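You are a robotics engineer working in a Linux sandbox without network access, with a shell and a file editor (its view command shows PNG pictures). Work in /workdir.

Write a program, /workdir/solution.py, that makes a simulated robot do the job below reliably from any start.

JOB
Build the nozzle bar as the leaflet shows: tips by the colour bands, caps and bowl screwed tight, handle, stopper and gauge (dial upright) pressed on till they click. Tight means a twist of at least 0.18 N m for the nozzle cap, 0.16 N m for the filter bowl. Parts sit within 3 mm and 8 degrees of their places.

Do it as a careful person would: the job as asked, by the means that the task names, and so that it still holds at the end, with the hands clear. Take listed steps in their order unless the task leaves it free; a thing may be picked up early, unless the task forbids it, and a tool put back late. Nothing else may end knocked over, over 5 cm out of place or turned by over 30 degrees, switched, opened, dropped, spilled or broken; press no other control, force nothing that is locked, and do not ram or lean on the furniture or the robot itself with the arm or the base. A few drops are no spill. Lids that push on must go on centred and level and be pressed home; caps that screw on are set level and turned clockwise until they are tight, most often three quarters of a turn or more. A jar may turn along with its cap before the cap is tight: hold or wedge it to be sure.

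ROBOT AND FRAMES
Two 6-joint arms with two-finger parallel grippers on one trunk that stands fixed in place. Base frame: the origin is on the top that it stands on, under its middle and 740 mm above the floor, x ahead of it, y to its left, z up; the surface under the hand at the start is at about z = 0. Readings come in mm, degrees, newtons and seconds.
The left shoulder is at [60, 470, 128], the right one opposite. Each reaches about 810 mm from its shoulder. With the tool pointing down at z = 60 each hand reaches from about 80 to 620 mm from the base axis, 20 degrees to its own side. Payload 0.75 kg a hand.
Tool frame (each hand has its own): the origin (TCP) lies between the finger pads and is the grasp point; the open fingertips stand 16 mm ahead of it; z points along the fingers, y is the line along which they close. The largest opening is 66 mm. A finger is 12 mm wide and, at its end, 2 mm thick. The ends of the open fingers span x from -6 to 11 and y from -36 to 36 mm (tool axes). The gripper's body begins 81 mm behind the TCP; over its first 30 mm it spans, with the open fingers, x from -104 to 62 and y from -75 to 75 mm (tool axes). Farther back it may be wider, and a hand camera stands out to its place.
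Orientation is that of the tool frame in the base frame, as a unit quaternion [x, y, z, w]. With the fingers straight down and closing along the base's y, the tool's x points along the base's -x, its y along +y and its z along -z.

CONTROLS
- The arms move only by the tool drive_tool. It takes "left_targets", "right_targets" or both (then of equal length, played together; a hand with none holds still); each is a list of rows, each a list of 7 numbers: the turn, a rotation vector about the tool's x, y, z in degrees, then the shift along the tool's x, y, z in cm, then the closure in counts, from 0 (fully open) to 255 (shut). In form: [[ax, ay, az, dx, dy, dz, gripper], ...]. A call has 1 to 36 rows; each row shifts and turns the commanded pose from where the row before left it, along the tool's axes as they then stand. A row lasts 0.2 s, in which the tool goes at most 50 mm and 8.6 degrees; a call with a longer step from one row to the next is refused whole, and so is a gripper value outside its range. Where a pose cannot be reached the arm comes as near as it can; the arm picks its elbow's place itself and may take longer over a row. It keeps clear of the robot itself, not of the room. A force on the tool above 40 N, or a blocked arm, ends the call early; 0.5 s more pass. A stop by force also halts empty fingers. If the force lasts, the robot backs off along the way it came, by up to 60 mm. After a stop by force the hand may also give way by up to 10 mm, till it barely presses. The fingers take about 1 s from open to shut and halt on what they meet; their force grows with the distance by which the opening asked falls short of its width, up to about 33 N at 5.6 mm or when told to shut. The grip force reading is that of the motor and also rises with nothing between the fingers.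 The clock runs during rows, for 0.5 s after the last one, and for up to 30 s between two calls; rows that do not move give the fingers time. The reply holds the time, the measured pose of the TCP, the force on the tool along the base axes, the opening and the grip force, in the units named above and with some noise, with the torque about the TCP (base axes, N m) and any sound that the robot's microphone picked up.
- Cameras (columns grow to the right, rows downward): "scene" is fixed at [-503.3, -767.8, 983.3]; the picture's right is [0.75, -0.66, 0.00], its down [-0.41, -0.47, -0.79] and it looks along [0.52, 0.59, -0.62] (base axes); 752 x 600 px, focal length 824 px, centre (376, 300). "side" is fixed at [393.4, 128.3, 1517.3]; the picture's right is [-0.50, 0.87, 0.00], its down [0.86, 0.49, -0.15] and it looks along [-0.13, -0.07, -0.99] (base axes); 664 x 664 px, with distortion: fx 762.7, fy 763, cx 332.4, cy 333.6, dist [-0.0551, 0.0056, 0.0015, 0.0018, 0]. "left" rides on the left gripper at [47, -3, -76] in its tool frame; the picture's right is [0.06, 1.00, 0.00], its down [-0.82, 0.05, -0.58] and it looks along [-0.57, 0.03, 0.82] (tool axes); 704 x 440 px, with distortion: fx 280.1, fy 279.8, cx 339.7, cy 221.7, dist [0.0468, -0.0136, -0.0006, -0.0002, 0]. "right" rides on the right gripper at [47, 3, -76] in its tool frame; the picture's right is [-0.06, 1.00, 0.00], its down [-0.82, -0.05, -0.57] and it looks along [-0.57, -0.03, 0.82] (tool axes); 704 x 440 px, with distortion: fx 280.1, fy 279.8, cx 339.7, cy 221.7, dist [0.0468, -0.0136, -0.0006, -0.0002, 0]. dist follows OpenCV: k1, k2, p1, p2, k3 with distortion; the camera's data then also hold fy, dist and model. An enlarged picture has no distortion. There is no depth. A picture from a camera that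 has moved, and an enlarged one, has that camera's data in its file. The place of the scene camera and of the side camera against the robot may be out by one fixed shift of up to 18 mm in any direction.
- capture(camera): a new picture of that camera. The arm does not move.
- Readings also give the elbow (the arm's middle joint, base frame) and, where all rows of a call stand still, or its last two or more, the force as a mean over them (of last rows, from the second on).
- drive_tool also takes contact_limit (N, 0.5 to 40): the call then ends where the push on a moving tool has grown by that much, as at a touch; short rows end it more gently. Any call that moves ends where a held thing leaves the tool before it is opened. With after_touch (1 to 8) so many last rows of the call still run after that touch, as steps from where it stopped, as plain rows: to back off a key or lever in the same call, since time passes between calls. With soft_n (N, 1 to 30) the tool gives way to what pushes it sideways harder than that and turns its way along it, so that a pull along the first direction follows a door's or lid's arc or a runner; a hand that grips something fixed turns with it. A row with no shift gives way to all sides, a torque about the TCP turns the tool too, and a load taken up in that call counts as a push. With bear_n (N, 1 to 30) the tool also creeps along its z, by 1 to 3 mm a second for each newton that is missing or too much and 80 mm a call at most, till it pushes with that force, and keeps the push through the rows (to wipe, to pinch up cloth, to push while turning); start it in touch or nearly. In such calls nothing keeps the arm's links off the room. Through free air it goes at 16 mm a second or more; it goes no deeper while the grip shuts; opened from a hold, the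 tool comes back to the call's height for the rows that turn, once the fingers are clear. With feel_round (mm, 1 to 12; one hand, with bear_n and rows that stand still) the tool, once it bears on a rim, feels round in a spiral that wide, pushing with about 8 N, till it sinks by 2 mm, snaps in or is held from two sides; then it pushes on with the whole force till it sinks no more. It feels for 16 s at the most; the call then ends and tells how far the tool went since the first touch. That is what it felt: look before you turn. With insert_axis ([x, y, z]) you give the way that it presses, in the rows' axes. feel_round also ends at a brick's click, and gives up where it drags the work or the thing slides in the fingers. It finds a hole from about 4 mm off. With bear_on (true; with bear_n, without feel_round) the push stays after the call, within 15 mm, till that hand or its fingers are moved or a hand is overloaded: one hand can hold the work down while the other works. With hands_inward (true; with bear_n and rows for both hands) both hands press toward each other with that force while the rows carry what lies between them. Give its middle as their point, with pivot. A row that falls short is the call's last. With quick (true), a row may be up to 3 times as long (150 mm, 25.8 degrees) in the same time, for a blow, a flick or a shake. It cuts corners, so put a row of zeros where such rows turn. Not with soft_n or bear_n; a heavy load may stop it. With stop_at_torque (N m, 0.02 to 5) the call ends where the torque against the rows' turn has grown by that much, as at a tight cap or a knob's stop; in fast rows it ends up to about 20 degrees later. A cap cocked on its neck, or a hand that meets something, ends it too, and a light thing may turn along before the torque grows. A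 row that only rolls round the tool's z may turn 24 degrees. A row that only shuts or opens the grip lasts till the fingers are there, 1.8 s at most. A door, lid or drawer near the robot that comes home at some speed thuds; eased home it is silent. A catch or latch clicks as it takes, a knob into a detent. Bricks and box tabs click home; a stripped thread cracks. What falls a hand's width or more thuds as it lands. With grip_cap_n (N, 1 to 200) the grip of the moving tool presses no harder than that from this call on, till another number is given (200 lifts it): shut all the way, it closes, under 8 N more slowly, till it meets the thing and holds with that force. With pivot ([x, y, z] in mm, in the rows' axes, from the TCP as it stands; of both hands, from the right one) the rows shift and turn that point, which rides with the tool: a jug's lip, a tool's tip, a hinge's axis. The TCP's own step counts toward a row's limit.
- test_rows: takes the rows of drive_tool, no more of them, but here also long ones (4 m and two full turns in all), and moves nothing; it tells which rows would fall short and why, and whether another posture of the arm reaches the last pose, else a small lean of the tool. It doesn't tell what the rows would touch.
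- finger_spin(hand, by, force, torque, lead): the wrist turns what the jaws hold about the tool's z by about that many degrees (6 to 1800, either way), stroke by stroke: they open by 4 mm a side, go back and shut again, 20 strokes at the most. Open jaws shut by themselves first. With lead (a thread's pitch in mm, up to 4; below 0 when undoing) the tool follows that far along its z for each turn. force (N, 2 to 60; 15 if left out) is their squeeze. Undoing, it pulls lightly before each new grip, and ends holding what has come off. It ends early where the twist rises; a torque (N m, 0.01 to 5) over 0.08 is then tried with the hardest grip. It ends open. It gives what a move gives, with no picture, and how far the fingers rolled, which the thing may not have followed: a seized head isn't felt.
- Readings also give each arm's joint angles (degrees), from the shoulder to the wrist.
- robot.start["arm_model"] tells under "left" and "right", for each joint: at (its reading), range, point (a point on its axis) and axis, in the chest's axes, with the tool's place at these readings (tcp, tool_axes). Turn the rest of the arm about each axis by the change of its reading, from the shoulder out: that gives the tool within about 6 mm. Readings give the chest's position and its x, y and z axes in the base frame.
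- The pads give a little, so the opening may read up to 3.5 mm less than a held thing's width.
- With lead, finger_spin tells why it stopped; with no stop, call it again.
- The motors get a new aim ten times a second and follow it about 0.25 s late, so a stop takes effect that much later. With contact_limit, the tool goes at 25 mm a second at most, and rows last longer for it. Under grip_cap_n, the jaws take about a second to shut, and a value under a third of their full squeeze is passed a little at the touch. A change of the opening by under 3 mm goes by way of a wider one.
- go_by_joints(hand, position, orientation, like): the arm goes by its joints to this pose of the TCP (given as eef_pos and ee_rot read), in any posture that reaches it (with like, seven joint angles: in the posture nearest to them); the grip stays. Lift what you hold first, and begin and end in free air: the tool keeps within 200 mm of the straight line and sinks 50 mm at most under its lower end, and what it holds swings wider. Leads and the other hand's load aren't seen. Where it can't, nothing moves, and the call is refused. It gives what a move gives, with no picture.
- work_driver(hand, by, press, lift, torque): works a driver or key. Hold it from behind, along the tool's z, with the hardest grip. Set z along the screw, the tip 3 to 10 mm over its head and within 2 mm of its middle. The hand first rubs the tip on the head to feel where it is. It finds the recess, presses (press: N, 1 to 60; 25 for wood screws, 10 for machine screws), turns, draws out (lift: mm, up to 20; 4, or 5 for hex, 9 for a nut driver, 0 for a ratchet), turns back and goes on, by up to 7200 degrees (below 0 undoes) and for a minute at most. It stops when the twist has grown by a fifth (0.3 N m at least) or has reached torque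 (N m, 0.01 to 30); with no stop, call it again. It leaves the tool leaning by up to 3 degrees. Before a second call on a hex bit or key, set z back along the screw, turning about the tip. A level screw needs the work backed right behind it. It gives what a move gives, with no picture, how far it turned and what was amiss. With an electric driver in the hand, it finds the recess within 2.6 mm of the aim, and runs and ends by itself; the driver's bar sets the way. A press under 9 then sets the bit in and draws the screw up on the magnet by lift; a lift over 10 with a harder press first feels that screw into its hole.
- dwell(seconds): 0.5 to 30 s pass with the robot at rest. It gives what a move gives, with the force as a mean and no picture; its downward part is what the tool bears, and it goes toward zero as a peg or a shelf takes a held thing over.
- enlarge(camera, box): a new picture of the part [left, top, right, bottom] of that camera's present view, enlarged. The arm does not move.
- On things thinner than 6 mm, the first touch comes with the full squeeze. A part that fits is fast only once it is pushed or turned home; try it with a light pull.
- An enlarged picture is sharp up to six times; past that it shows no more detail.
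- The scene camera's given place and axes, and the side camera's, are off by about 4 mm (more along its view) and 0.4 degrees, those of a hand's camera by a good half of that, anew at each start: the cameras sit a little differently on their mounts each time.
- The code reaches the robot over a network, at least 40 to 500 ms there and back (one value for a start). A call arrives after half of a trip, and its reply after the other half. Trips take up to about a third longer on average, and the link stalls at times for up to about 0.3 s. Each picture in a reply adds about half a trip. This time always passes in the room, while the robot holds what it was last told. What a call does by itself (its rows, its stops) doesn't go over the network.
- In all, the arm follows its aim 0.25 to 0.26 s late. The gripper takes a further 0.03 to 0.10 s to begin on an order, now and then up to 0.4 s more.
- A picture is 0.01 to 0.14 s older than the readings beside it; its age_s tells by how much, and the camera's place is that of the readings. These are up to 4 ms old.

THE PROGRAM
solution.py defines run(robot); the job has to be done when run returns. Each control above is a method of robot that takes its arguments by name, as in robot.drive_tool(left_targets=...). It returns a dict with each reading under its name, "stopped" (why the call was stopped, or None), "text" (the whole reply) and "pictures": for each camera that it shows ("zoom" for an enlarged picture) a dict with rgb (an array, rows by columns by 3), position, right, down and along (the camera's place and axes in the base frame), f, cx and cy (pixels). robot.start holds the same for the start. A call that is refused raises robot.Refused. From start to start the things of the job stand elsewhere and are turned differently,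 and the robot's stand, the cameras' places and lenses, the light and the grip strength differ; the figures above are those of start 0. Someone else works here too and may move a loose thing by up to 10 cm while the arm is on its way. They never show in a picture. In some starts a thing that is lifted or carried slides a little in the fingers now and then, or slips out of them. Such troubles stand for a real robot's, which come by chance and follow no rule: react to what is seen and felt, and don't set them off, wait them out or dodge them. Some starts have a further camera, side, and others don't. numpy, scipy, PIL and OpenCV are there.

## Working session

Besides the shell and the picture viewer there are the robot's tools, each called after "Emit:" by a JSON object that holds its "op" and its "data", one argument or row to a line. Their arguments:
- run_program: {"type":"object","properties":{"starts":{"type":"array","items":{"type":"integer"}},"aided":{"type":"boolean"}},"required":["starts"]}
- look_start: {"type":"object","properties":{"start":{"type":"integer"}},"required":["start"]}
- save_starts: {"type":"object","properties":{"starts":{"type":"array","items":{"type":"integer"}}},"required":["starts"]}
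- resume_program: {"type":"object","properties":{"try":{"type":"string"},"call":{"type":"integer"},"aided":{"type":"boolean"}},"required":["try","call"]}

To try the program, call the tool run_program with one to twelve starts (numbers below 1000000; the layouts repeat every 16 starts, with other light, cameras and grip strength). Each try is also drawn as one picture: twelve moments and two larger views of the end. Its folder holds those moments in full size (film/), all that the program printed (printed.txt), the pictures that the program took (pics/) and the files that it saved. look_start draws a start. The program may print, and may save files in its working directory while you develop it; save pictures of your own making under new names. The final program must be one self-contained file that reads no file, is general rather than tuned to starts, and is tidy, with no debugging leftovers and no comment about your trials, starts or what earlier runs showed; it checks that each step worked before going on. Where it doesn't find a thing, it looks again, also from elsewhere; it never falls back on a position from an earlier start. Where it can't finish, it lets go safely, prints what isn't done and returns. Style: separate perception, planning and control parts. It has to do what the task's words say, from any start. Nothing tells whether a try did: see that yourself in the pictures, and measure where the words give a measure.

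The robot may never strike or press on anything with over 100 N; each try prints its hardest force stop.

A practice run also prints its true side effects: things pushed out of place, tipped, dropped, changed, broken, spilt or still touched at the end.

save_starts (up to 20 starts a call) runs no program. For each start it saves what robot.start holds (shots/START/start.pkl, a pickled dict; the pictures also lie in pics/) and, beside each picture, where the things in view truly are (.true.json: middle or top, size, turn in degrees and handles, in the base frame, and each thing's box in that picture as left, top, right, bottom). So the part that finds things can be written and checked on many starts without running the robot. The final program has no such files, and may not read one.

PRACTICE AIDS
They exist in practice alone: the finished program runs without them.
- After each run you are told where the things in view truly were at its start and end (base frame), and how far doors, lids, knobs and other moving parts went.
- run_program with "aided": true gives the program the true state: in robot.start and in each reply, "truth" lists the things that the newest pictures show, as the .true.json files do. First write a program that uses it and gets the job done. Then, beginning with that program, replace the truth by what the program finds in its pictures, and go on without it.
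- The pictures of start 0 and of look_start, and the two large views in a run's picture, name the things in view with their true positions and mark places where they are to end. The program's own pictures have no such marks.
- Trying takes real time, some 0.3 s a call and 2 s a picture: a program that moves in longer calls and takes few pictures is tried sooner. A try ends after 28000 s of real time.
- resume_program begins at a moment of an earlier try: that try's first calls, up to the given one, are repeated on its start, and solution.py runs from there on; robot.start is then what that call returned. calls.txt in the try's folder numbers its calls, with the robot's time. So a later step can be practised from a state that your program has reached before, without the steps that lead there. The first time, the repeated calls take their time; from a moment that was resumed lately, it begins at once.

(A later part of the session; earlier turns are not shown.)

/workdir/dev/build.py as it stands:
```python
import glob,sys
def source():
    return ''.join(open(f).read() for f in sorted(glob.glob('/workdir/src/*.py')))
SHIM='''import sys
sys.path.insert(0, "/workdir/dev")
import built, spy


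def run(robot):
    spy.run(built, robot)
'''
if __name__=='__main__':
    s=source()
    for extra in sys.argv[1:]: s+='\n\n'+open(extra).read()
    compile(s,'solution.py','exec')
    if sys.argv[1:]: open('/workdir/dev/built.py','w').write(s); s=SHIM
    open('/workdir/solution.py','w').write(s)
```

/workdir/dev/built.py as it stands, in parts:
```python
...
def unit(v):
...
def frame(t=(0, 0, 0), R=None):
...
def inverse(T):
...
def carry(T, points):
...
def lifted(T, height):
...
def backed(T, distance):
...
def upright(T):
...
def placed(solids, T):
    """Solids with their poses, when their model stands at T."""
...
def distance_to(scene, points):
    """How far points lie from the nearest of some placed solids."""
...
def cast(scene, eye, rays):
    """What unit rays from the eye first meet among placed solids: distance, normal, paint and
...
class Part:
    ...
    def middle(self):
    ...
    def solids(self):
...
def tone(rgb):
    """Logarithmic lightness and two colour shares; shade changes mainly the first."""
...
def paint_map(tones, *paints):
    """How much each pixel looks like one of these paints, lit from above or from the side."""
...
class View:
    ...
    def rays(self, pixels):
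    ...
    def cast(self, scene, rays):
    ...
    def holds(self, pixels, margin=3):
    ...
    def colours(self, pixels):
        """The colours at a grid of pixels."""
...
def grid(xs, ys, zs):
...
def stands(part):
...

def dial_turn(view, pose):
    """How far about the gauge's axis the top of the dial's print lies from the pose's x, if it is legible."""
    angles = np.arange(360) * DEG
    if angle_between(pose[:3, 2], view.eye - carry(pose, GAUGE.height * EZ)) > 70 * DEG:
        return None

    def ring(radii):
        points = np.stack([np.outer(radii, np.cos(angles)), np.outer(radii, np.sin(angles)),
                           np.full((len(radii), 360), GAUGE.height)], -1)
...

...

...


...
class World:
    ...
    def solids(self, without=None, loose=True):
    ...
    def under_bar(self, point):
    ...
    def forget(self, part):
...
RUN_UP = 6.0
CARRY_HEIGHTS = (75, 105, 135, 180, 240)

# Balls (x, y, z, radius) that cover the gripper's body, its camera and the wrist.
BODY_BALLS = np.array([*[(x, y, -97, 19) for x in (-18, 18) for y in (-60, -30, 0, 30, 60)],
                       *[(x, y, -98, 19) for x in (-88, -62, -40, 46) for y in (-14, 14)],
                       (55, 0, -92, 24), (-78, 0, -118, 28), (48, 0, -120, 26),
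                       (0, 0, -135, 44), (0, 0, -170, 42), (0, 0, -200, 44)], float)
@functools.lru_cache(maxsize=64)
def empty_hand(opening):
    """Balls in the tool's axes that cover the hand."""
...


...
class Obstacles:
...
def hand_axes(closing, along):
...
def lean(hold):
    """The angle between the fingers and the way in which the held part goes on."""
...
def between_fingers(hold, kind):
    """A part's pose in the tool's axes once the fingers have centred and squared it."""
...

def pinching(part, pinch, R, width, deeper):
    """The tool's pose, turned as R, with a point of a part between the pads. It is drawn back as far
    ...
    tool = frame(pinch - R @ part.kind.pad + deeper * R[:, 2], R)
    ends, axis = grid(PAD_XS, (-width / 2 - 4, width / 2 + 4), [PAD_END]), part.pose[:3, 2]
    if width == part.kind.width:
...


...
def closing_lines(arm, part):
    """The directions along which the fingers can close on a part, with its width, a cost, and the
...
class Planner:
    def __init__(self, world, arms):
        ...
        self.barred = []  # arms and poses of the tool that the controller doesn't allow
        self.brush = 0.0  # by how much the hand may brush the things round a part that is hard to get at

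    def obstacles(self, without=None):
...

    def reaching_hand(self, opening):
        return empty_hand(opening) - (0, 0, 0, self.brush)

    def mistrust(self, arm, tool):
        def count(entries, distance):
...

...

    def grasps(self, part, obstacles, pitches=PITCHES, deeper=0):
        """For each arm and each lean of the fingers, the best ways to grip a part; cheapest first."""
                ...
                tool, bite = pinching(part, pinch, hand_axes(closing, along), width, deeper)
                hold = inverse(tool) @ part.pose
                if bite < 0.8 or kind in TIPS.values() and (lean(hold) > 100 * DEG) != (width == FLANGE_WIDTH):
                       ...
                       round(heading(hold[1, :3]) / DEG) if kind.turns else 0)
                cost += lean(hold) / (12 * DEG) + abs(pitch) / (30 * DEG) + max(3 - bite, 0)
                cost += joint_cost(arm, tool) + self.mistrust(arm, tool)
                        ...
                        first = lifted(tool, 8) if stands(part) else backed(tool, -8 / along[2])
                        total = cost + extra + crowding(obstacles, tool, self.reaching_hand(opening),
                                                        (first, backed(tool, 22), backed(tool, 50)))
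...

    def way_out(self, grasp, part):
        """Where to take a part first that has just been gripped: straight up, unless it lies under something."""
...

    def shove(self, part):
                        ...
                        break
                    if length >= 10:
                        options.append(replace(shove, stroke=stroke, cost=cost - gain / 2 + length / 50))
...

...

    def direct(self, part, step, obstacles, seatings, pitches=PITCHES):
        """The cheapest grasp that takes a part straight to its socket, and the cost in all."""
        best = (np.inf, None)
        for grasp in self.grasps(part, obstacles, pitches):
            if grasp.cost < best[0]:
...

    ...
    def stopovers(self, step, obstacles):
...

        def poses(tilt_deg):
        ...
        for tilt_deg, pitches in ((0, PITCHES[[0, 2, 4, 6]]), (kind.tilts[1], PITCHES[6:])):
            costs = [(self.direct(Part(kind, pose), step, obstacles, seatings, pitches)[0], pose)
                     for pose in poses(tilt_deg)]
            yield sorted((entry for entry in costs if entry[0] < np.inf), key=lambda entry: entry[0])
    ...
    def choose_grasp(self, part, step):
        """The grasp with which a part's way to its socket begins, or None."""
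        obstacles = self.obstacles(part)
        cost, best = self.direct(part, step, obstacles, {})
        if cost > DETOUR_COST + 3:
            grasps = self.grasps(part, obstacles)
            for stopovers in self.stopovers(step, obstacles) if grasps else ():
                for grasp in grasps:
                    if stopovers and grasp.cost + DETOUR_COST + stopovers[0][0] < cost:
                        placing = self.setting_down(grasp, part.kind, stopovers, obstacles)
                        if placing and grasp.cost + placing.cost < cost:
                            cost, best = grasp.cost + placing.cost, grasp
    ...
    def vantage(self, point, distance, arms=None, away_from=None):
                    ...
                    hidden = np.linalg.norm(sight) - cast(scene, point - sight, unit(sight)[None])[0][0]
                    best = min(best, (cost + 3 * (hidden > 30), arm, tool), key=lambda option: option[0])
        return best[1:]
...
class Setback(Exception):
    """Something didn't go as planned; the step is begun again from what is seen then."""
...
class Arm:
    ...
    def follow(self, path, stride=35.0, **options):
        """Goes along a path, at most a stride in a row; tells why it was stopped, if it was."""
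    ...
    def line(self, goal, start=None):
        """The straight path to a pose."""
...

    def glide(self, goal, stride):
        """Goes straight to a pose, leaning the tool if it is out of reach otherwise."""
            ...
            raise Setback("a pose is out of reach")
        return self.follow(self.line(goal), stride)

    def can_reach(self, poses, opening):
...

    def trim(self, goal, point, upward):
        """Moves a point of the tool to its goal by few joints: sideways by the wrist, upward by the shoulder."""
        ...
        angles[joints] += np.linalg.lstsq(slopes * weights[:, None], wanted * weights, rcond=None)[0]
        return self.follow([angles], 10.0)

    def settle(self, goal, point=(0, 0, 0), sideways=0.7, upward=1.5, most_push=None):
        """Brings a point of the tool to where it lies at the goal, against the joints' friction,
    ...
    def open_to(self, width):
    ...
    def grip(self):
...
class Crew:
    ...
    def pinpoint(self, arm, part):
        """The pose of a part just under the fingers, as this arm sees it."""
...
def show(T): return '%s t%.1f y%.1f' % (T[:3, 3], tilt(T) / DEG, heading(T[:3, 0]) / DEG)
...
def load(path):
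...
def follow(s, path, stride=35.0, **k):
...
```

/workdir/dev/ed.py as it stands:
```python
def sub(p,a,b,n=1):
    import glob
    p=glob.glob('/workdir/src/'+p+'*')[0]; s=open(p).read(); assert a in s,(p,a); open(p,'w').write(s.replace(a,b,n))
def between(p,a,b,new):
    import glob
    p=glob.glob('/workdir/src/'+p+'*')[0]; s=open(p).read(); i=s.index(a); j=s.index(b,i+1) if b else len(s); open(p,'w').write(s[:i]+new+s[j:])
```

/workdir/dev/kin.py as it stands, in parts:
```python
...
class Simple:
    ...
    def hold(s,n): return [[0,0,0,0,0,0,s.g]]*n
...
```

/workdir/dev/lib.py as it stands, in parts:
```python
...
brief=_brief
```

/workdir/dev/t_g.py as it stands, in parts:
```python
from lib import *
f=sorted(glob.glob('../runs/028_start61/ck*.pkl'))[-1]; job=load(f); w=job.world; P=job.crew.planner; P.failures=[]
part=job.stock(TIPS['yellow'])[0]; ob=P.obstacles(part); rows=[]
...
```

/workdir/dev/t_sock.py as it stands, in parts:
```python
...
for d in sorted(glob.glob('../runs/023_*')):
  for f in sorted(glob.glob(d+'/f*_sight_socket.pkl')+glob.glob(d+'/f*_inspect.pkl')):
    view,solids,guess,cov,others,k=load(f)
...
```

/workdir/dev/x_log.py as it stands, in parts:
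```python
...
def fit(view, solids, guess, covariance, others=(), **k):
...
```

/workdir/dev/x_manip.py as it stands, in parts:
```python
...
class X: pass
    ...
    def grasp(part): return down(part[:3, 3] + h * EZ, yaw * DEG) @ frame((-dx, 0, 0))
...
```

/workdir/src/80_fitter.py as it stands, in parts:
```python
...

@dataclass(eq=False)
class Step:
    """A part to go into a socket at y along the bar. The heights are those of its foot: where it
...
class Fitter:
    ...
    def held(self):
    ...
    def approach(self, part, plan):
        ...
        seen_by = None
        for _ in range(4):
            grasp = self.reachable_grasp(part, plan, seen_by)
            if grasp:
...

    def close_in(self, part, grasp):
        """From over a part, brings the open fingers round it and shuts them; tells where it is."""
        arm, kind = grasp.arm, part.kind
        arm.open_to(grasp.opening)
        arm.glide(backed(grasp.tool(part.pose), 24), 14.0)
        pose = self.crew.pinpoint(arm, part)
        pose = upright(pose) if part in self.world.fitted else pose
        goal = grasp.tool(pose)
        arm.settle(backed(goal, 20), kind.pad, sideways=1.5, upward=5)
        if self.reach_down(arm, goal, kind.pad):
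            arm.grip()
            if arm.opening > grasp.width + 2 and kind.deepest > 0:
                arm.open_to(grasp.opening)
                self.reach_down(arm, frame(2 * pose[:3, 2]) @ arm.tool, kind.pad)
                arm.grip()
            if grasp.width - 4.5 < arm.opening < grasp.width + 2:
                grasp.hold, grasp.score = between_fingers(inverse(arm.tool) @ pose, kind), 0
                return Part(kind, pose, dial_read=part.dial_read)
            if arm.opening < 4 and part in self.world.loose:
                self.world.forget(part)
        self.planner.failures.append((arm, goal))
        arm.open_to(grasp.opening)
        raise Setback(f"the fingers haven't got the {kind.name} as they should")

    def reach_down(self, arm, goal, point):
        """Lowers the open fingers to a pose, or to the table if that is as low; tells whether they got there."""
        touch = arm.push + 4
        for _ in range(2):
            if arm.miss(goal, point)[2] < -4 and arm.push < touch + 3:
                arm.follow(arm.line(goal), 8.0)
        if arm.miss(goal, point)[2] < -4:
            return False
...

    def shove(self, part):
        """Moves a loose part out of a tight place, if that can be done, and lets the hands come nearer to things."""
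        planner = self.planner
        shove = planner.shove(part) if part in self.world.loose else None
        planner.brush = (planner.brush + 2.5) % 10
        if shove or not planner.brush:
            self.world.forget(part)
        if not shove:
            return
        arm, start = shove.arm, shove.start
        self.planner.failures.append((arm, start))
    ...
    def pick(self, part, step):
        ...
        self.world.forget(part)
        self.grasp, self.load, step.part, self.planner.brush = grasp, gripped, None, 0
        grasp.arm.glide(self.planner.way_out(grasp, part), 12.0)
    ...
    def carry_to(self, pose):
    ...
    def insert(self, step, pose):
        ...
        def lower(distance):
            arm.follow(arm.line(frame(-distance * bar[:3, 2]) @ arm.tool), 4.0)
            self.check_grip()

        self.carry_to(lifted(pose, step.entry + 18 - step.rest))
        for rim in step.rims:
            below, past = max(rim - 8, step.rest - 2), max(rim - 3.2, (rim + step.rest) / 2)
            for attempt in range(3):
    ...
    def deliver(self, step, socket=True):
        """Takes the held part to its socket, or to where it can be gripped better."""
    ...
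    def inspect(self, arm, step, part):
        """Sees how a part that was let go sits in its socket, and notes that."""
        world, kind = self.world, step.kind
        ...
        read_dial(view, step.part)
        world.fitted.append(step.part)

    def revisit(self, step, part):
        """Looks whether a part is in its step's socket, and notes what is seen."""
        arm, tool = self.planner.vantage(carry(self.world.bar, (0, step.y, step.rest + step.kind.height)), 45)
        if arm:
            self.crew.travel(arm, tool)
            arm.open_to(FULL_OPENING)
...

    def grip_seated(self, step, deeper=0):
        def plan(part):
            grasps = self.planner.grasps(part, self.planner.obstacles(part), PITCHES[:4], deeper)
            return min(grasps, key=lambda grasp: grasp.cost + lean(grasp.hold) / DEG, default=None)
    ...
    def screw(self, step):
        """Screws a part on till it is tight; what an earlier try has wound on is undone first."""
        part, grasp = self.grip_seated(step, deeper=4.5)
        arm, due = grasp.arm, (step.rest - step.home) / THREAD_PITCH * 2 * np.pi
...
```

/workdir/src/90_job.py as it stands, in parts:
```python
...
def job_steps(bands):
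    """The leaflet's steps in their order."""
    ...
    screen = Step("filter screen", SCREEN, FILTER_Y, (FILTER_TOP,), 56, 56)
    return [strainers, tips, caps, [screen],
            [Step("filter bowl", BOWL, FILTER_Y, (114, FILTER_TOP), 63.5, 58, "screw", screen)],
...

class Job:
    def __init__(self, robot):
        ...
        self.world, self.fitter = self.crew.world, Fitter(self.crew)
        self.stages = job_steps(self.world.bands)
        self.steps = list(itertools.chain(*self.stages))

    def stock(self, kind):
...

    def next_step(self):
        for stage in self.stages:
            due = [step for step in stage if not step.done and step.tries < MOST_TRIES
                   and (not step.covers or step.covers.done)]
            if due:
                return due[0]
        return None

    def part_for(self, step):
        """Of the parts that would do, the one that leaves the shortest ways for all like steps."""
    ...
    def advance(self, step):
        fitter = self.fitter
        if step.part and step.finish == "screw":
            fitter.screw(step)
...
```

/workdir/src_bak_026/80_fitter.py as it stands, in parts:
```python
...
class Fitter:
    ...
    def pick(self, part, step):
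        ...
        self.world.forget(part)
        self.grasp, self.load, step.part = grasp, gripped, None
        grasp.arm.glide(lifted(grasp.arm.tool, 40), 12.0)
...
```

View /workdir/pics/s.png

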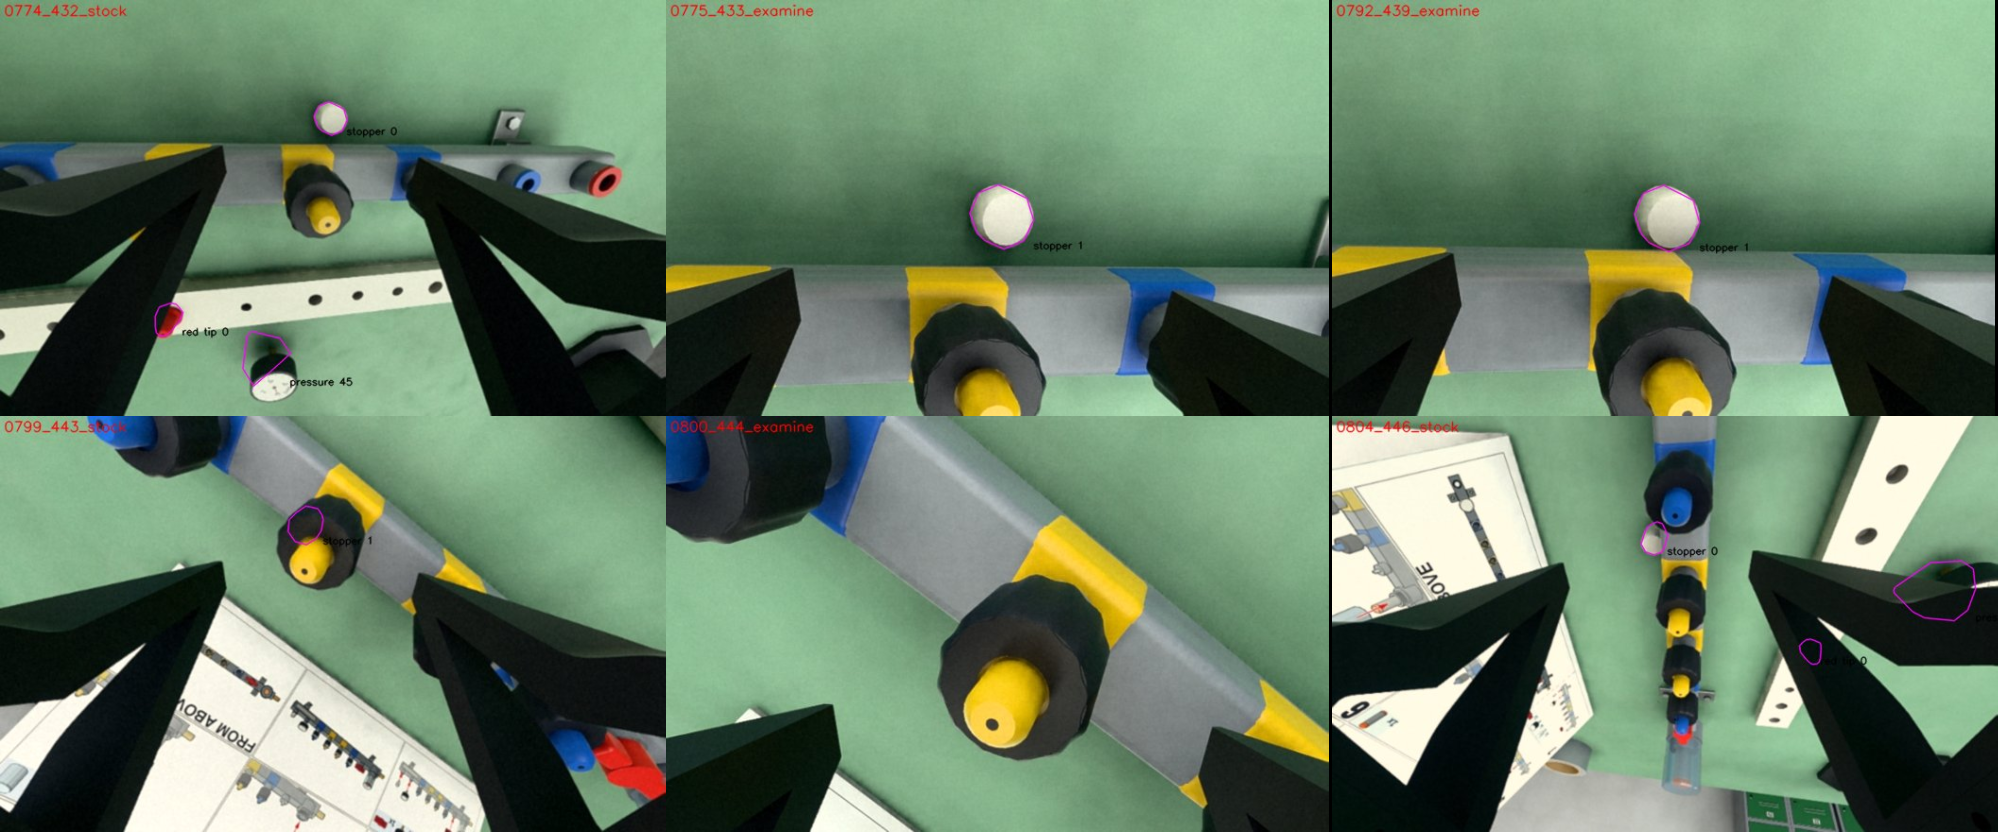

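```bash
cd /workdir/dev; python3 - <<'EOF'
from ed import *
sub('65','''    def way_out(self, grasp, part):''','''    def access(self, part, coming=()):
        """The cost of the best grip on a part, if some more parts were in the bar."""
        obstacles = Obstacles(self.world.solids(part) + [entry for other in coming for entry in other.solids])
        return min((grasp.cost for grasp in self.grasps(part, obstacles)), default=np.inf)

    def way_out(self, grasp, part):''')
EOF
cat > t_hem.py <<'EOF'
from lib import *
import lib
seen=set()
for run in sorted(glob.glob('/workdir/runs/0[23]*'))[::-1]:
    lay=int(run.split('start')[1])%16; ck=sorted(glob.glob(run+'/ck*.pkl'))
    if lay in seen or not ck or int(ck[0][-8:-4])>120 or '031' in run: continue
    try: job=load(ck[0])
    except Exception as e: print(run,'x',repr(e)[:50]); continue
    seen.add(lay); w=job.world; pl=job.crew.planner; pl.brush=0; out=[]; t=time.time()
    for n,stage in enumerate(job.stages):
        coming=[Part(s.kind,w.bar@frame((0,s.y,s.home))) for st in job.stages[:n+(len(stage)>1)] for s in st]
        for p in w.loose:
            x=carry(inverse(w.bar),p.middle)
            if p.kind in [s.kind for s in stage] and abs(x[0])<130:
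                a,b=pl.access(p),pl.access(p,coming)
                if b>a+.5 or a>6: out.append('%s (%.0f,%.0f) %.1f>%.1f'%(p.kind.name,x[0],x[1],a,b))
    print(lay,run[-11:],'%.1fs'%(time.time()-t),out)
EOF
python3 t_hem.py
```

```text
15 030_start79 6.0s []
12 030_start76 5.6s ['stopper (31,-54) inf>inf']
10 030_start74 7.8s ['pressure gauge (40,4) 0.3>1.9']
8 030_start72 6.4s []
7 030_start71 5.9s []
4 030_start68 6.2s []
3 030_start67 8.0s ['pressure gauge (-39,-18) 0.7>1.3']
2 030_start66 4.6s []
13 026_start61 3.2s ['strainer (-26,43) 6.3>6.3']
11 026_start59 2.2s []
6 026_start54 2.0s []Traceback (most recent call last):
  File "/workdir/dev/t_hem.py", line 15, in <module>
    a,b=pl.access(p),pl.access(p,coming)
        ~~~~~~~~~^^^
  File "/workdir/src/65_planner.py", line 258, in access
    return min((grasp.cost for grasp in self.grasps(part, obstacles)), default=np.inf)
                                        ~~~~~~~~~~~^^^^^^^^^^^^^^^^^
  File "/workdir/src/65_planner.py", line 244, in grasps
    cost += joint_cost(arm, tool) + self.mistrust(arm, tool)
                                    ~~~~~~~~~~~~~^^^^^^^^^^^
  File "/workdir/src/65_planner.py", line 228, in mistrust
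    return np.inf if count(self.barred, 10) else 6 * count(self.failures, 30)
                           ^^^^^^^^^^^
AttributeError: 'Planner' object has no attribute 'barred'
```

```bash
cd /workdir/dev; python3 - <<'EOF'
from ed import *
between('65','def pinching(','    ends, axis = grid(','''def pinching(part, pinch, R, width, offset):
    """The tool's pose, turned as R and offset in its own axes, with a point of a part between the pads. It is drawn
    back as far as the part's flange and the table ask; also tells how deep the point then lies in the pads."""
    tool = frame(pinch + R @ np.subtract(offset, part.kind.pad), R)
''')
between('65','    def grasps(self','                hold = inverse(tool)','''    def grasps(self, part, obstacles, pitches=PITCHES, styles=PLAIN):
        """For each arm and each lean of the fingers, the best ways to grip a part; cheapest first."""
        kind, found = part.kind, {}
        for arm, (offset, bank, awkward) in itertools.product(self.arms, styles):
            lines = [line for line in closing_lines(arm, part) if not self.world.under_bar(line[3])]
            for (closing, width, cost, pinch), pitch in itertools.product(lines, np.unique(np.r_[-pitches, pitches])):
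                along = rot(closing * pitch) @ unit(closing * closing[2] - EZ)
                tool, bite = pinching(part, pinch, hand_axes(closing, along) @ rot(EX * bank * DEG), width, offset)
''')
sub('65','cost += lean(hold) / (12 * DEG) + abs(pitch)','cost += awkward + lean(hold) / (12 * DEG) + abs(pitch)')
sub('65','''CARRY_HEIGHTS = (75, 105, 135, 180, 240)
''','''CARRY_HEIGHTS = (75, 105, 135, 180, 240)

# Styles of gripping: the tool's offset in its own axes, its bank about its x in degrees, and a cost.
PLAIN, DEEP = [((0, 0, 0), 0, 0)], [((0, 0, 4.5), 0, 0)]
CRAMPED = [((x, 0, -3), bank, 2 + abs(bank) / 5) for x in (-4, 4) for bank in (0, -8, 8, -16, 16)]
''')
sub('80','def grip_seated(self, step, deeper=0):','def grip_seated(self, step, style=PLAIN):')
sub('80','PITCHES[:4], deeper)','PITCHES[:4], style)')
sub('80','self.grip_seated(step, deeper=4.5)','self.grip_seated(step, DEEP)')
EOF
cat > t_mc.py <<'EOF'
from lib import *
import lib,sys
job=load(sorted(glob.glob('/workdir/runs/030_start76/ck*.pkl'))[0]); w=job.world; pl=job.crew.planner; pl.brush=0
print(show(w.bar),show(job.crew.arms[0].base),show(w.leaflet)); w.loose=[]; w.rack=frame((0,2000,0)); w.leaflet=frame((2000,0,0))
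rng=np.random.default_rng(int(sys.argv[1])); base=w.base
S={'x':[((x,0,-3),0,2) for x in (-4,4)],'b8':[((x,0,-3),b,3) for x in (-4,4) for b in (-8,8)],'b16':[((x,0,-3),b,5) for x in (-4,4) for b in (-16,16)]}
n=0
while n<int(sys.argv[2]):
    w.bar=base@frame((rng.choice([370,420,420]),rng.choice([-55,-5,45,95]),0))
    kind=rng.choice([STRAINER,TIPS['blue'],STOPPER,GAUGE,SCREEN,CAP]); r=np.abs(kind.corners[:,0]).max()
    x=rng.choice([-1,1])*(16+r+rng.uniform(1,20)); y=rng.uniform(-250,270)
    p=Part(kind,w.bar@frame((x,y,0)))
    if distance_to(w.solids(),carry(p.pose,kind.corners)).min()<1: continue
    n+=1; ob=pl.obstacles(); res=[]; t=time.time()
    for name,st in [('plain',PLAIN),*S.items()]:
        g=pl.grasps(p,ob,PITCHES,st); res.append('%s %.1f'%(name,g[0].cost if g else np.inf))
        if g: break
    if len(res)>1: print(kind.name,'(%.0f,%.0f)'%(x,y),p.middle[:2].round(),res,'%.1fs'%(time.time()-t),flush=True)
EOF
(python3 t_mc.py 1 100 > /tmp/a.txt &  python3 t_mc.py 2 100 > /tmp/b.txt; wait); cat /tmp/a.txt /tmp/b.txt
```

```text
[425.  40.   0.] t0.0 y0.0 [-0.85 -6.37 -0.01] t0.0 y0.0 [572.71 128.87   0.  ] t0.0 y-5.4
stopper (32,-14) [454. -23.] ['plain inf', 'x 6.2'] 0.8s
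nozzle cap (33,-18) [454. -27.] ['plain inf', 'x 9.7'] 0.8s
[425.  40.   0.] t0.0 y0.0 [-0.85 -6.37 -0.01] t0.0 y0.0 [572.71 128.87   0.  ] t0.0 y-5.4
```

```bash
cd /workdir/dev; sed -e 's/^    kind=rng.choice(.*); r=/    w.fitted=[Part(s.kind,w.bar@frame((0,s.y,s.home))) for st in job.stages[:5] for s in st]; kind=rng.choice([STOPPER,GAUGE,STOPPER,CAP,TIPS["blue"]]); r=/' t_mc.py > t_mc2.py; (python3 t_mc2.py 1 60 > /tmp/a.txt &  python3 t_mc2.py 2 60 > /tmp/b.txt; wait); cat /tmp/a.txt /tmp/b.txt | cut -c1-130
```

```text
[425.  40.   0.] t0.0 y0.0 [-0.85 -6.37 -0.01] t0.0 y0.0 [572.71 128.87   0.  ] t0.0 y-5.4
stopper (32,-14) [454. -23.] ['plain inf', 'x inf', 'b8 7.6'] 2.3s
blue tip (27,-18) [449. -27.] ['plain inf', 'x inf', 'b8 13.0'] 2.6s
stopper (29,15) [451. -44.] ['plain inf', 'x 10.2'] 1.0s
[425.  40.   0.] t0.0 y0.0 [-0.85 -6.37 -0.01] t0.0 y0.0 [572.71 128.87   0.  ] t0.0 y-5.4
stopper (-27,180) [344. 121.] ['plain inf', 'x 7.4'] 1.1s
stopper (28,-141) [449. -50.] ['plain inf', 'x 8.2'] 1.0s
```

```bash
cd /workdir/dev; python3 - <<'EOF'
from ed import *
between('65','    def access(self','    def way_out(','')
sub('65','''        self.brush = 0.0  # by how much the hand may brush the things round a part that is hard to get at
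''','')
between('65','    def reaching_hand(','    def mistrust(','')
sub('65','self.reaching_hand(','empty_hand(',9)
sub('65','''    def direct(self, part, step, obstacles, seatings, pitches=PITCHES):
        """The cheapest grasp that takes a part straight to its socket, and the cost in all."""
        best = (np.inf, None)
        for grasp in self.grasps(part, obstacles, pitches):''','''    def direct(self, part, grasps, step, obstacles, seatings):
        """Of some grasps, the cheapest that takes a part straight to its socket, and the cost in all."""
        best = (np.inf, None)
        for grasp in grasps:''')
sub('65','''            costs = [(self.direct(Part(kind, pose), step, obstacles, seatings, pitches)[0], pose)
                     for pose in poses(tilt_deg)]''','''            costs = [(self.direct(part, self.grasps(part, obstacles, pitches), step, obstacles, seatings)[0], part.pose)
                     for part in (Part(kind, pose) for pose in poses(tilt_deg))]''')
sub('65','''        cost, best = self.direct(part, step, obstacles, {})
        if cost > DETOUR_COST + 3:
            grasps = self.grasps(part, obstacles)
''','''        grasps = self.grasps(part, obstacles)
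        if not grasps or grasps[0].cost > 12:
            grasps += self.grasps(part, obstacles, styles=CRAMPED)
        cost, best = self.direct(part, grasps, step, obstacles, {})
        if cost > DETOUR_COST + 3:
''')
sub('65','if length >= 10:','if gain > 5:')
sub('65','best = min(best, (cost + 3 * (hidden > 30), arm, tool)','best = min(best, (cost + 12 * (hidden > 30), arm, tool)')
between('80','    def shove(self, part):','        arm, start = shove.arm','''    def shove(self, part):
        """Moves a loose part out of a tight place, if that can be done."""
        shove = self.planner.shove(part) if part in self.world.loose else None
        self.world.forget(part)
        if not shove:
            return
''')
sub('80','self.grasp, self.load, step.part, self.planner.brush = grasp, gripped, None, 0','self.grasp, self.load, step.part = grasp, gripped, None')
EOF
sed -i "/setdefault('brush'/d" x_log.py
cat > t_c.py <<'EOF'
from lib import *
for f,name in [('030_start76/ck0771','stopper'),('030_start76/ck0804','stopper'),('030_start74/ck07*','gauge')]+[('029_start61/'+os.path.basename(p)[:-4],'tip') for p in sorted(glob.glob('/workdir/runs/029_start61/ck*'))[1:9:2]]:
    job=load(sorted(glob.glob('/workdir/runs/'+f+'.pkl'))[-1]); w=job.world; pl=job.crew.planner; step=job.next_step()
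    for p in job.stock(step.kind):
        if stands(p) and name=='tip': continue
        t=time.time(); g=pl.choose_grasp(p,step); print(f,brief(p),brief(g),g and g.hold[:3,3],'%.1fs'%(time.time()-t), '' if g else brief(pl.shove(p)))
EOF
python3 t_c.py; grep -n brush ../src/*
```

```text
Traceback (most recent call last):
  File "/workdir/dev/t_c.py", line 6, in <module>
    t=time.time(); g=pl.choose_grasp(p,step); print(f,brief(p),brief(g),g and g.hold[:3,3],'%.1fs'%(time.time()-t), '' if g else brief(pl.shove(p)))
                     ~~~~~~~~~~~~~~~^^^^^^^^
  File "/workdir/src/65_planner.py", line 389, in choose_grasp
    cost, best = self.direct(part, grasps, step, obstacles, {})
                 ~~~~~~~~~~~^^^^^^^^^^^^^^^^^^^^^^^^^^^^^^^^^^^
  File "/workdir/src/65_planner.py", line 328, in direct
    seatings[key] = self.seating(grasp, step, obstacles, part.turn_known)
                    ~~~~~~~~~~~~^^^^^^^^^^^^^^^^^^^^^^^^^^^^^^^^^^^^^^^^^
  File "/workdir/src/65_planner.py", line 317, in seating
    cost, pose = self.best_turn(grasp, kind, pose, turns, step.entry + 4 - step.rest, obstacles)
                                                          ^^^^^^^^^^
  File "/workdir/src/80_fitter.py", line 28, in entry
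    return self.rims[0]
           ^^^^^^^^^
AttributeError: 'Step' object has no attribute 'rims'. Did you mean: 'tries'?
```

```bash
cd /workdir/dev; cat >> lib.py <<'EOF'
def load_job(path):
    job=load(path)
    for s,n in zip(job.steps,itertools.chain(*job_steps(job.world.bands))): s.rims=n.rims; s.__dict__.pop('entry',0)
    return job
EOF
sed -i 's/job=load(/job=load_job(/' t_c.py; python3 t_c.py
```

```text
030_start76/ck0771 stopper@[456.41 -14.42  -0.11] t0.1 y0.0 G(right lean18 w19 o34 c10.1) [ 2.57 -5.99 33.09] 5.1s 
030_start76/ck0804 stopper@[450.51  -8.61  -0.17] t0.1 y-0.0 G(right lean18 w19 o34 c16.0) [ 2.58 -5.99 33.09] 6.1s 
030_start74/ck07* pressure gauge@[459.62 108.69   0.11] t0.2 y0.0 G(left lean9 w44 o59 c1.7) [-3.35  0.   37.82] 1.9s 
029_start61/ck0222 yellow tip@[ 357.59 -107.98   10.94] t104.2 y-31.3 G(right lean101 w20 o28 c22.0) [ 5.77  0.   14.13] 12.4s 
029_start61/ck0240 yellow tip@[ 356.72 -112.08   10.82] t103.3 y-41.9 None None 2.2s None
029_start61/ck0258 yellow tip@[ 373.65 -110.44   11.32] t104.3 y-31.5 None None 2.3s None
029_start61/ck0258 yellow tip@[ 359.28 -112.08   11.28] t105.5 y-42.4 None None 2.3s None
029_start61/ck0270 yellow tip@[ 358.   -112.64   12.49] t107.7 y-30.9 G(right lean104 w20 o28 c22.1) [ 5.67  0.   13.67] 15.5s 
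```

```bash
cd /workdir/dev; python3 - <<'EOF'
from ed import *
sub('70','def trim(self, goal, point, upward):','def trim(self, goal, point, upward, stride=10.0):')
sub('70','return self.follow([angles], 10.0)','return self.follow([angles], stride)')
sub('70','def glide(self, goal, stride):','def glide(self, goal, stride, **options):')
sub('70','return self.follow(self.line(goal), stride)\n','return self.follow(self.line(goal), stride, **options)\n')
sub('80','''            arm.follow(arm.line(frame(-distance * bar[:3, 2]) @ arm.tool), 4.0)
''','''            goal = frame(-distance * bar[:3, 2]) @ arm.tool
            if abs(distance) < 16:
                arm.trim(goal, self.grasp.hold[:3, 3], True, 4.0)
            else:
                arm.follow(arm.line(goal), 4.0)
''')
between('80','    def close_in(self','    def reach_down(','''    def close_in(self, part, grasp):
        """From over a part, brings the open fingers round it and shuts them; tells where it is."""
        arm, kind = grasp.arm, part.kind
        self.planner.failures.append((arm, grasp.tool(part.pose)))
        arm.open_to(grasp.opening)
        if arm.glide(backed(grasp.tool(part.pose), 24), 14.0, contact_limit=BUMP):
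            raise Setback(f"the hand has met something over the {kind.name}")
        pose = self.crew.pinpoint(arm, part)
        pose = upright(pose) if part in self.world.fitted else pose
        goal = grasp.tool(pose)
        arm.settle(backed(goal, 20), kind.pad, sideways=1.5, upward=5)
        if self.reach_down(arm, goal, kind.pad):
            arm.grip()
            if arm.opening > grasp.width + 2 and kind.deepest > 0:
                arm.open_to(grasp.opening)
                self.reach_down(arm, frame(2 * pose[:3, 2]) @ arm.tool, kind.pad)
                arm.grip()
            if grasp.width - 4.5 < arm.opening < grasp.width + 2:
                grasp.hold, grasp.score = between_fingers(inverse(arm.tool) @ pose, kind), 0
                self.planner.failures.pop()
                return Part(kind, pose, dial_read=part.dial_read)
            if arm.opening < 4 and part in self.world.loose:
                self.world.forget(part)
        arm.open_to(grasp.opening)
        raise Setback(f"the fingers haven't got the {kind.name} as they should")

''')
sub('80','''                arm.follow(arm.line(goal), 8.0)
        if arm.miss''','''                arm.follow(arm.line(goal), 8.0, contact_limit=BUMP)
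        if arm.miss''')
sub('80','''@dataclass(eq=False)
class Step''','''BUMP = 15  # N, at which a hand that reaches for a part stops


@dataclass(eq=False)
class Step''')
sub('55','''def dial_turn(''','''def is_missing(view, part, others):
    """Whether a view shows something else where other solids don't hide a part's paint."""
    across = np.linspace(-0.5, 0.5, 11) * part.kind.width
    pixels = view.pixels(carry(part.pose, grid(across, across, np.linspace(0, part.kind.height, 21))))
    _, _, paint, which = view.cast(part.solids + others, view.rays(pixels))
    pixels = pixels[view.holds(pixels) & (which < len(part.solids)) & (paint == PAINT[part.kind.paint])]
    return len(pixels) > 100 and paint_map(tone(view.colours(pixels[None])), part.kind.paint).mean() < 0.2


def dial_turn(''')
EOF
cat > t_miss.py <<'EOF'
from lib import *
import re
res=[]
for run in sorted(glob.glob('/workdir/runs/030*')):
    for f in sorted(glob.glob(run+'/f*_inspect.pkl')):
        n=int(f.split('_')[-2])
        if not os.path.exists(f.replace('_%03d_'%n,'_%03d_'%(n+1))) or not os.path.exists(f.replace('_%03d_'%n,'_%03d_'%(n-1))): continue
        view,solids,guess,cov,others,k=load(f)
        kind=[K for K in KINDS if K.solids[0] is solids[0]][0]
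        if kind is not CAP and kind not in TIPS.values(): continue
        pose=fit(view,solids,guess,cov,others,**k).pose
        under=[(s,T) for s,T in others if any(s is K.solids[0] for K in ([*TIPS.values()] if kind is CAP else [STRAINER])) and np.linalg.norm(T[:2,3]-pose[:2,3])<6]
        s,T=under[0]; part=Part([K for K in KINDS if K.solids[0] is s][0],T); rest=[e for e in others if e[1] is not T]+placed(solids,pose)
        across=np.linspace(-.5,.5,11)*part.kind.width
        px=view.pixels(carry(part.pose,grid(across,across,np.linspace(0,part.kind.height,21)))); _,_,paint,which=view.cast(part.solids+rest,view.rays(px))
        px=px[view.holds(px)&(which<1)&(paint==PAINT[part.kind.paint])]
        res.append((part.kind.name[-4:],len(px),round(float(paint_map(tone(view.colours(px[None])),part.kind.paint).mean()),2) if len(px) else 1,run[-2:],n))
for k in ('iner',' tip'):
    r=[x for x in res if x[0]==k]; print(len(r),sorted(r,key=lambda x:x[2])[:9]); print(sorted(x[1] for x in r))
EOF
python3 t_miss.py
```

```text
32 [('iner', 73, 0.14, '72', 221), ('iner', 101, 0.34, '66', 229), ('iner', 128, 0.44, '67', 249), ('iner', 267, 0.44, '68', 208), ('iner', 284, 0.48, '71', 234), ('iner', 92, 0.5, '67', 293), ('iner', 336, 0.5, '76', 221), ('iner', 207, 0.53, '71', 252), ('iner', 217, 0.54, '67', 223)]
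[73, 92, 101, 101, 102, 121, 128, 130, 142, 156, 160, 163, 194, 207, 213, 217, 241, 243, 262, 267, 275, 284, 288, 298, 302, 310, 336, 341, 376, 387, 460, 486]
64 [(' tip', 1259, 0.01, '72', 338), (' tip', 1659, 0.02, '67', 394), (' tip', 1772, 0.02, '67', 399), (' tip', 1770, 0.02, '72', 343), (' tip', 1493, 0.82, '76', 264), (' tip', 1798, 0.84, '76', 321), (' tip', 1017, 0.85, '71', 325), (' tip', 1464, 0.86, '72', 386), (' tip', 1906, 0.86, '74', 274)]
[433, 890, 1010, 1017, 1132, 1199, 1244, 1259, 1343, 1353, 1378, 1423, 1440, 1446, 1464, 1474, 1493, 1513, 1517, 1524, 1524, 1526, 1527, 1527, 1552, 1559, 1594, 1602, 1615, 1659, 1659, 1690, 1701, 1705, 1713, 1724, 1731, 1735, 1752, 1754, 1767, 1770, 1771, 1772, 1779, 1790, 1797, 1798, 1800, 1800, 1803, 1804, 1808, 1828, 1858, 1861, 1880, 1880, 1885, 1906, 1907, 1917, 1917, 1945]
```

```bash
cd /workdir/dev; python3 - <<'EOF'
from ed import *
sub('55','return len(pixels) > 100 and paint_map(tone(view.colours(pixels[None])), part.kind.paint).mean() < 0.2','return len(pixels) > 150 and paint_map(tone(view.colours(pixels[None])), part.kind.paint).mean() < 0.15')
sub('80','''        world.fitted.append(step.part)
''','''        world.fitted.append(step.part)
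        under = step.covers
        if under and under.part and not step.wound and is_missing(view, under.part, world.solids(under.part)):
            world.forget(under.part)
            under.part, under.done = None, False
            raise Setback(f"the {under.kind.name} under it has come off")
''')
sub('80','"""Sees how a part that was let go sits in its socket, and notes that."""','"""Sees how a part that was let go sits in its socket and whether the one under it is there, and notes that."""')
sub('80','''        self.carry_to(lifted(pose, step.entry + 18 - step.rest))
''','''        self.carry_to(lifted(pose, step.entry + 18 - step.rest))
        step.last_seen = self.held.middle
''')
sub('80','''        for _ in range(4):
            placing =''','''        for _ in range(3):
            placing =''')
between('90','    def next_step(self):','    def part_for(','''    def next_step(self):
        """The first step whose part has to come off again, or else the first one that is due."""
        in_the_way = [step for step in self.steps if step.part and not step.is_due]
        due = [step for step in self.steps if step.is_due and not step.done]
        return next((step for step in in_the_way + due if step.tries < MOST_TRIES), None)

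''')
sub('90','''        if step.part and step.finish == "screw":''','''        if not step.is_due:
            fitter.pick(step.part, step)
            fitter.deliver(step, socket=False)
        elif step.part and step.finish == "screw":''')
sub('80','''        return self.rims[0]
''','''        return self.rims[0]

    @property
    def is_due(self):
        return not self.covers or self.covers.done
''')
between('90','    return [strainers, tips','class Job','''    return [*strainers, *tips, *caps, screen,
            Step("filter bowl", BOWL, FILTER_Y, (114, FILTER_TOP), 63.5, 58, "screw", screen),
            Step("valve handle", HANDLE, STEM_Y, (STEM_TOP,), 67, 65, "press"),
            Step("stopper", STOPPER, STOPPER_Y, (PORT_TOP,), 56, 54.5, "press"),
            Step("pressure gauge", GAUGE, GAUGE_Y, (PORT_TOP,), 56, 54.5, "press")]


''')
sub('90','''        self.stages = job_steps(self.world.bands)
        self.steps = list(itertools.chain(*self.stages))
''','''        self.steps = job_steps(self.world.bands)
''')
EOF
sed -i 's/itertools.chain(\*job_steps(job.world.bands))/job_steps(job.world.bands)/' lib.py
python3 lg.py 030_start74 722 740 | grep -v "fit .*see_load"; python3 lg.py 030_start71 601 618 | grep -v "fit .*see_load";  python3 tr.py 030_start72 'pressure gauge' 1 3 | tail -32
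```

```text
[723 1197] choose_placing P(True [420. 275. 67.] t0.0 y0.0 c0.3)
[723 1197] move left [419.9 271.6 115.8] t177.6 y89.6 handle@[4.2 0.1 19.1] t177.6 y89.6
[725 1202] see_load hold [4.3 0. 18.9] t177.8 y90.1
[725 1202] fit 449_sight_socket score 0.34 n 166 chg [-0.8 -2. 1.9 -0.5 0.1 -0.1]
[726 1202] fit 450_sight_socket score 0.27 n 164 chg [-0.4 -1.8 2. -0.4 0.1 0.1]
[726 1202] fit 451_sight_socket score 0.33 n 166 chg [-0.3 -0.1 0. -0.1 0. -0.1]
[732 1210] settle miss [-0.7 0.1 1.9] F [-1. 0.3 -0.1]
[733 1210] see_load hold [4.3 0. 18.9] t177.8 y90.1
[733 1210] fit 458_sight_socket score 0.39 n 206 chg [-0.7 -1.6 1.1 -0.3 0.1 -0.1]
[734 1210] fit 459_sight_socket score 0.39 n 172 chg [-0.5 -1.6 1.5 -0.4 0.1 -0.]
[734 1210] fit 460_sight_socket score 0.39 n 205 chg [-0.2 -0.1 -0.1 -0.1 0.1 -0.]
[734 1210] settle miss [-0.5 0.3 1.4] F [-1. 0.3 -0.1]
[737 1215] see_load hold [4.2 0. 17.5] t175.4 y89.4
[737 1215] fit 467_sight_socket score 0.36 n 180 chg [-0.4 -1.7 1.4 -0.4 0.2 0.]
[738 1215] fit 468_sight_socket score 0.31 n 148 chg [-0.7 -0.8 1.5 -0.3 0.3 0.1]
[738 1215] fit 469_sight_socket score 0.36 n 167 chg [0.3 -0.5 -0.3 0. 0.1 0.]
[739 1218] => insert False
[739 1218] choose_placing P(True [420. 275. 67.] t0.0 y0.0 c0.2)
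[739 1218] move left [419.9 272.2 114.3] t175.4 y89.4 handle@[4.2 0. 17.5] t175.4 y89.4
[601 1043] see_load hold [-1. 0. 50.3] t178.6 y173.0
[601 1043] choose_placing P(True [375. 335. 63.5] t0.0 y-0.2 c0.2)
[601 1043] move left [375.2 335.1 182.3] t178.6 y172.8 bowl@[-1. 0. 50.3] t178.6 y173.0
[603 1046] see_load hold [-0.9 0.1 51.] t178.6 y173.0
[603 1046] fit 398_sight_socket score 0.42 n 501 chg [0.1 -0.6 0.6 -0.1 -0. 0.1]
[608 1053] settle miss [-0.1 -0.2 -0.1] F [0.3 0.7 -0.3]
[609 1053] see_load hold [-0.9 0. 50.9] t178.6 y173.0
[609 1053] fit 405_sight_socket score 0.42 n 464 chg [-0.5 -0.9 0.8 -0.2 -0.1 -0.]
[609 1053] settle miss [-0.3 -0.3 -0.3] F [0.3 0.7 -0.3]
[612 1059] see_load hold [-1.5 -0.2 51.] t179.7 y173.0
[612 1059] fit 412_sight_socket score 0.41 n 523 chg [-0.6 -0.6 0.6 -0.1 0. -0.]
[613 1063] => insert False
[613 1063] choose_placing P(True [375. 335. 63.5] t0.0 y-0.1 c0.1)
[613 1063] move left [373.8 335.4 183.] t179.7 y172.8 bowl@[-1.5 -0.2 51.] t179.7 y173.0
[615 1064] see_load hold [0.7 0.4 50.8] t177.8 y172.8
[615 1064] fit 415_sight_socket score 0.43 n 461 chg [-0.4 -0.9 0.7 -0.1 0. 0.1]
818 settle miss [0.6 -0.4 -4.7] F [1.3 0.5 0.8]
819 settle miss [-0.8 -0.2 0.3] F [0.9 -0.1 0.7]
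819 reach_down True miss [-0.8 -0.2 0.3] F [0.9 -0.1 0.7]
820 grip F [-0.7 0.6 6.2] z 91.7 open 42.6
820 => close_in gauge@[359.9 -174.8 55.1] t0.0 y0.5
821 SAID drive_tool: heard: pop
822 see_load hold [1.5 -0.1 36.6] t179.9 y88.7
822 choose_placing P(True [360. -175. 56.] t0.0 y0.0 c0.0)
822 move right [360.1 -176.5 121.3] t179.9 y88.7 gauge@[1.5 -0.1 36.6] t179.9 y88.7
824 see_load hold [1.5 -0.1 36.5] t180.0 y88.8
824 fit 568_sight_socket score 0.43 n 130 chg [-0.9 0.2 -1.3 -0.2 -0.1 0.2]
825 fit 569_sight_socket score 0.35 n 151 chg [-0.8 4.2 2.2 0.5 -0.3 0.5]
825 fit 570_sight_socket score 0.28 n 169 chg [-0. -0.5 -0.3 -0.1 0. -0.1]
826 settle miss [0.1 0.3 0.4] F [1.3 0.3 -0.5]
827 see_load hold [1.5 -0.1 36.6] t179.9 y88.8
827 fit 573_sight_socket score 0.63 n 132 chg [-0.6 -0.3 -1.5 -0.2 -0.1 0.2]
828 fit 574_sight_socket score 0.46 n 188 chg [0.3 1.5 2.1 0.3 -0.1 0.]
828 fit 575_sight_socket score 0.44 n 133 chg [-0.1 -0.3 -0.6 -0.1 0. -0.]
834 settle miss [0.1 -1.1 -1.9] F [2.1 1.6 -1.3]
836 SAID drive_tool: the right tool went since the first touch: [-1.0, -1.8, -6.9]
836 feel_in F [-0.9 -3.4 0.] z 96.6 open 42.6
838 SAID drive_tool: heard: snap
839 see_load hold [1.5 -0.1 36.5] t180.0 y88.7
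839 fit 578_sight_socket score 0.65 n 154 chg [-0.1 -0.5 -1.6 -0.2 0.1 0.]
840 fit 579_sight_socket score 0.51 n 246 chg [0.6 1.5 1.8 0.3 0. -0.1]
840 fit 580_sight_socket score 0.64 n 155 chg [-0.6 -1.6 -2.5 -0.4 0.2 0.1]
840 press right
842 => release gauge@[360.4 -174.7 54.8] t0.6 y-0.1
843 fit 581_inspect score 0.57 n 337 chg [-1.4 -0.5 -0.9 -0.1 0.2 0.2]
843 fit 582_inspect score 0.69 n 324 chg [0.2 0.5 -0.5 -0.1 0. -0.]
843 fit 583_inspect score 0.70 n 324 chg [-0.6 -0.2 0. 0.1 0.6 -0.]
The bar is built.
```

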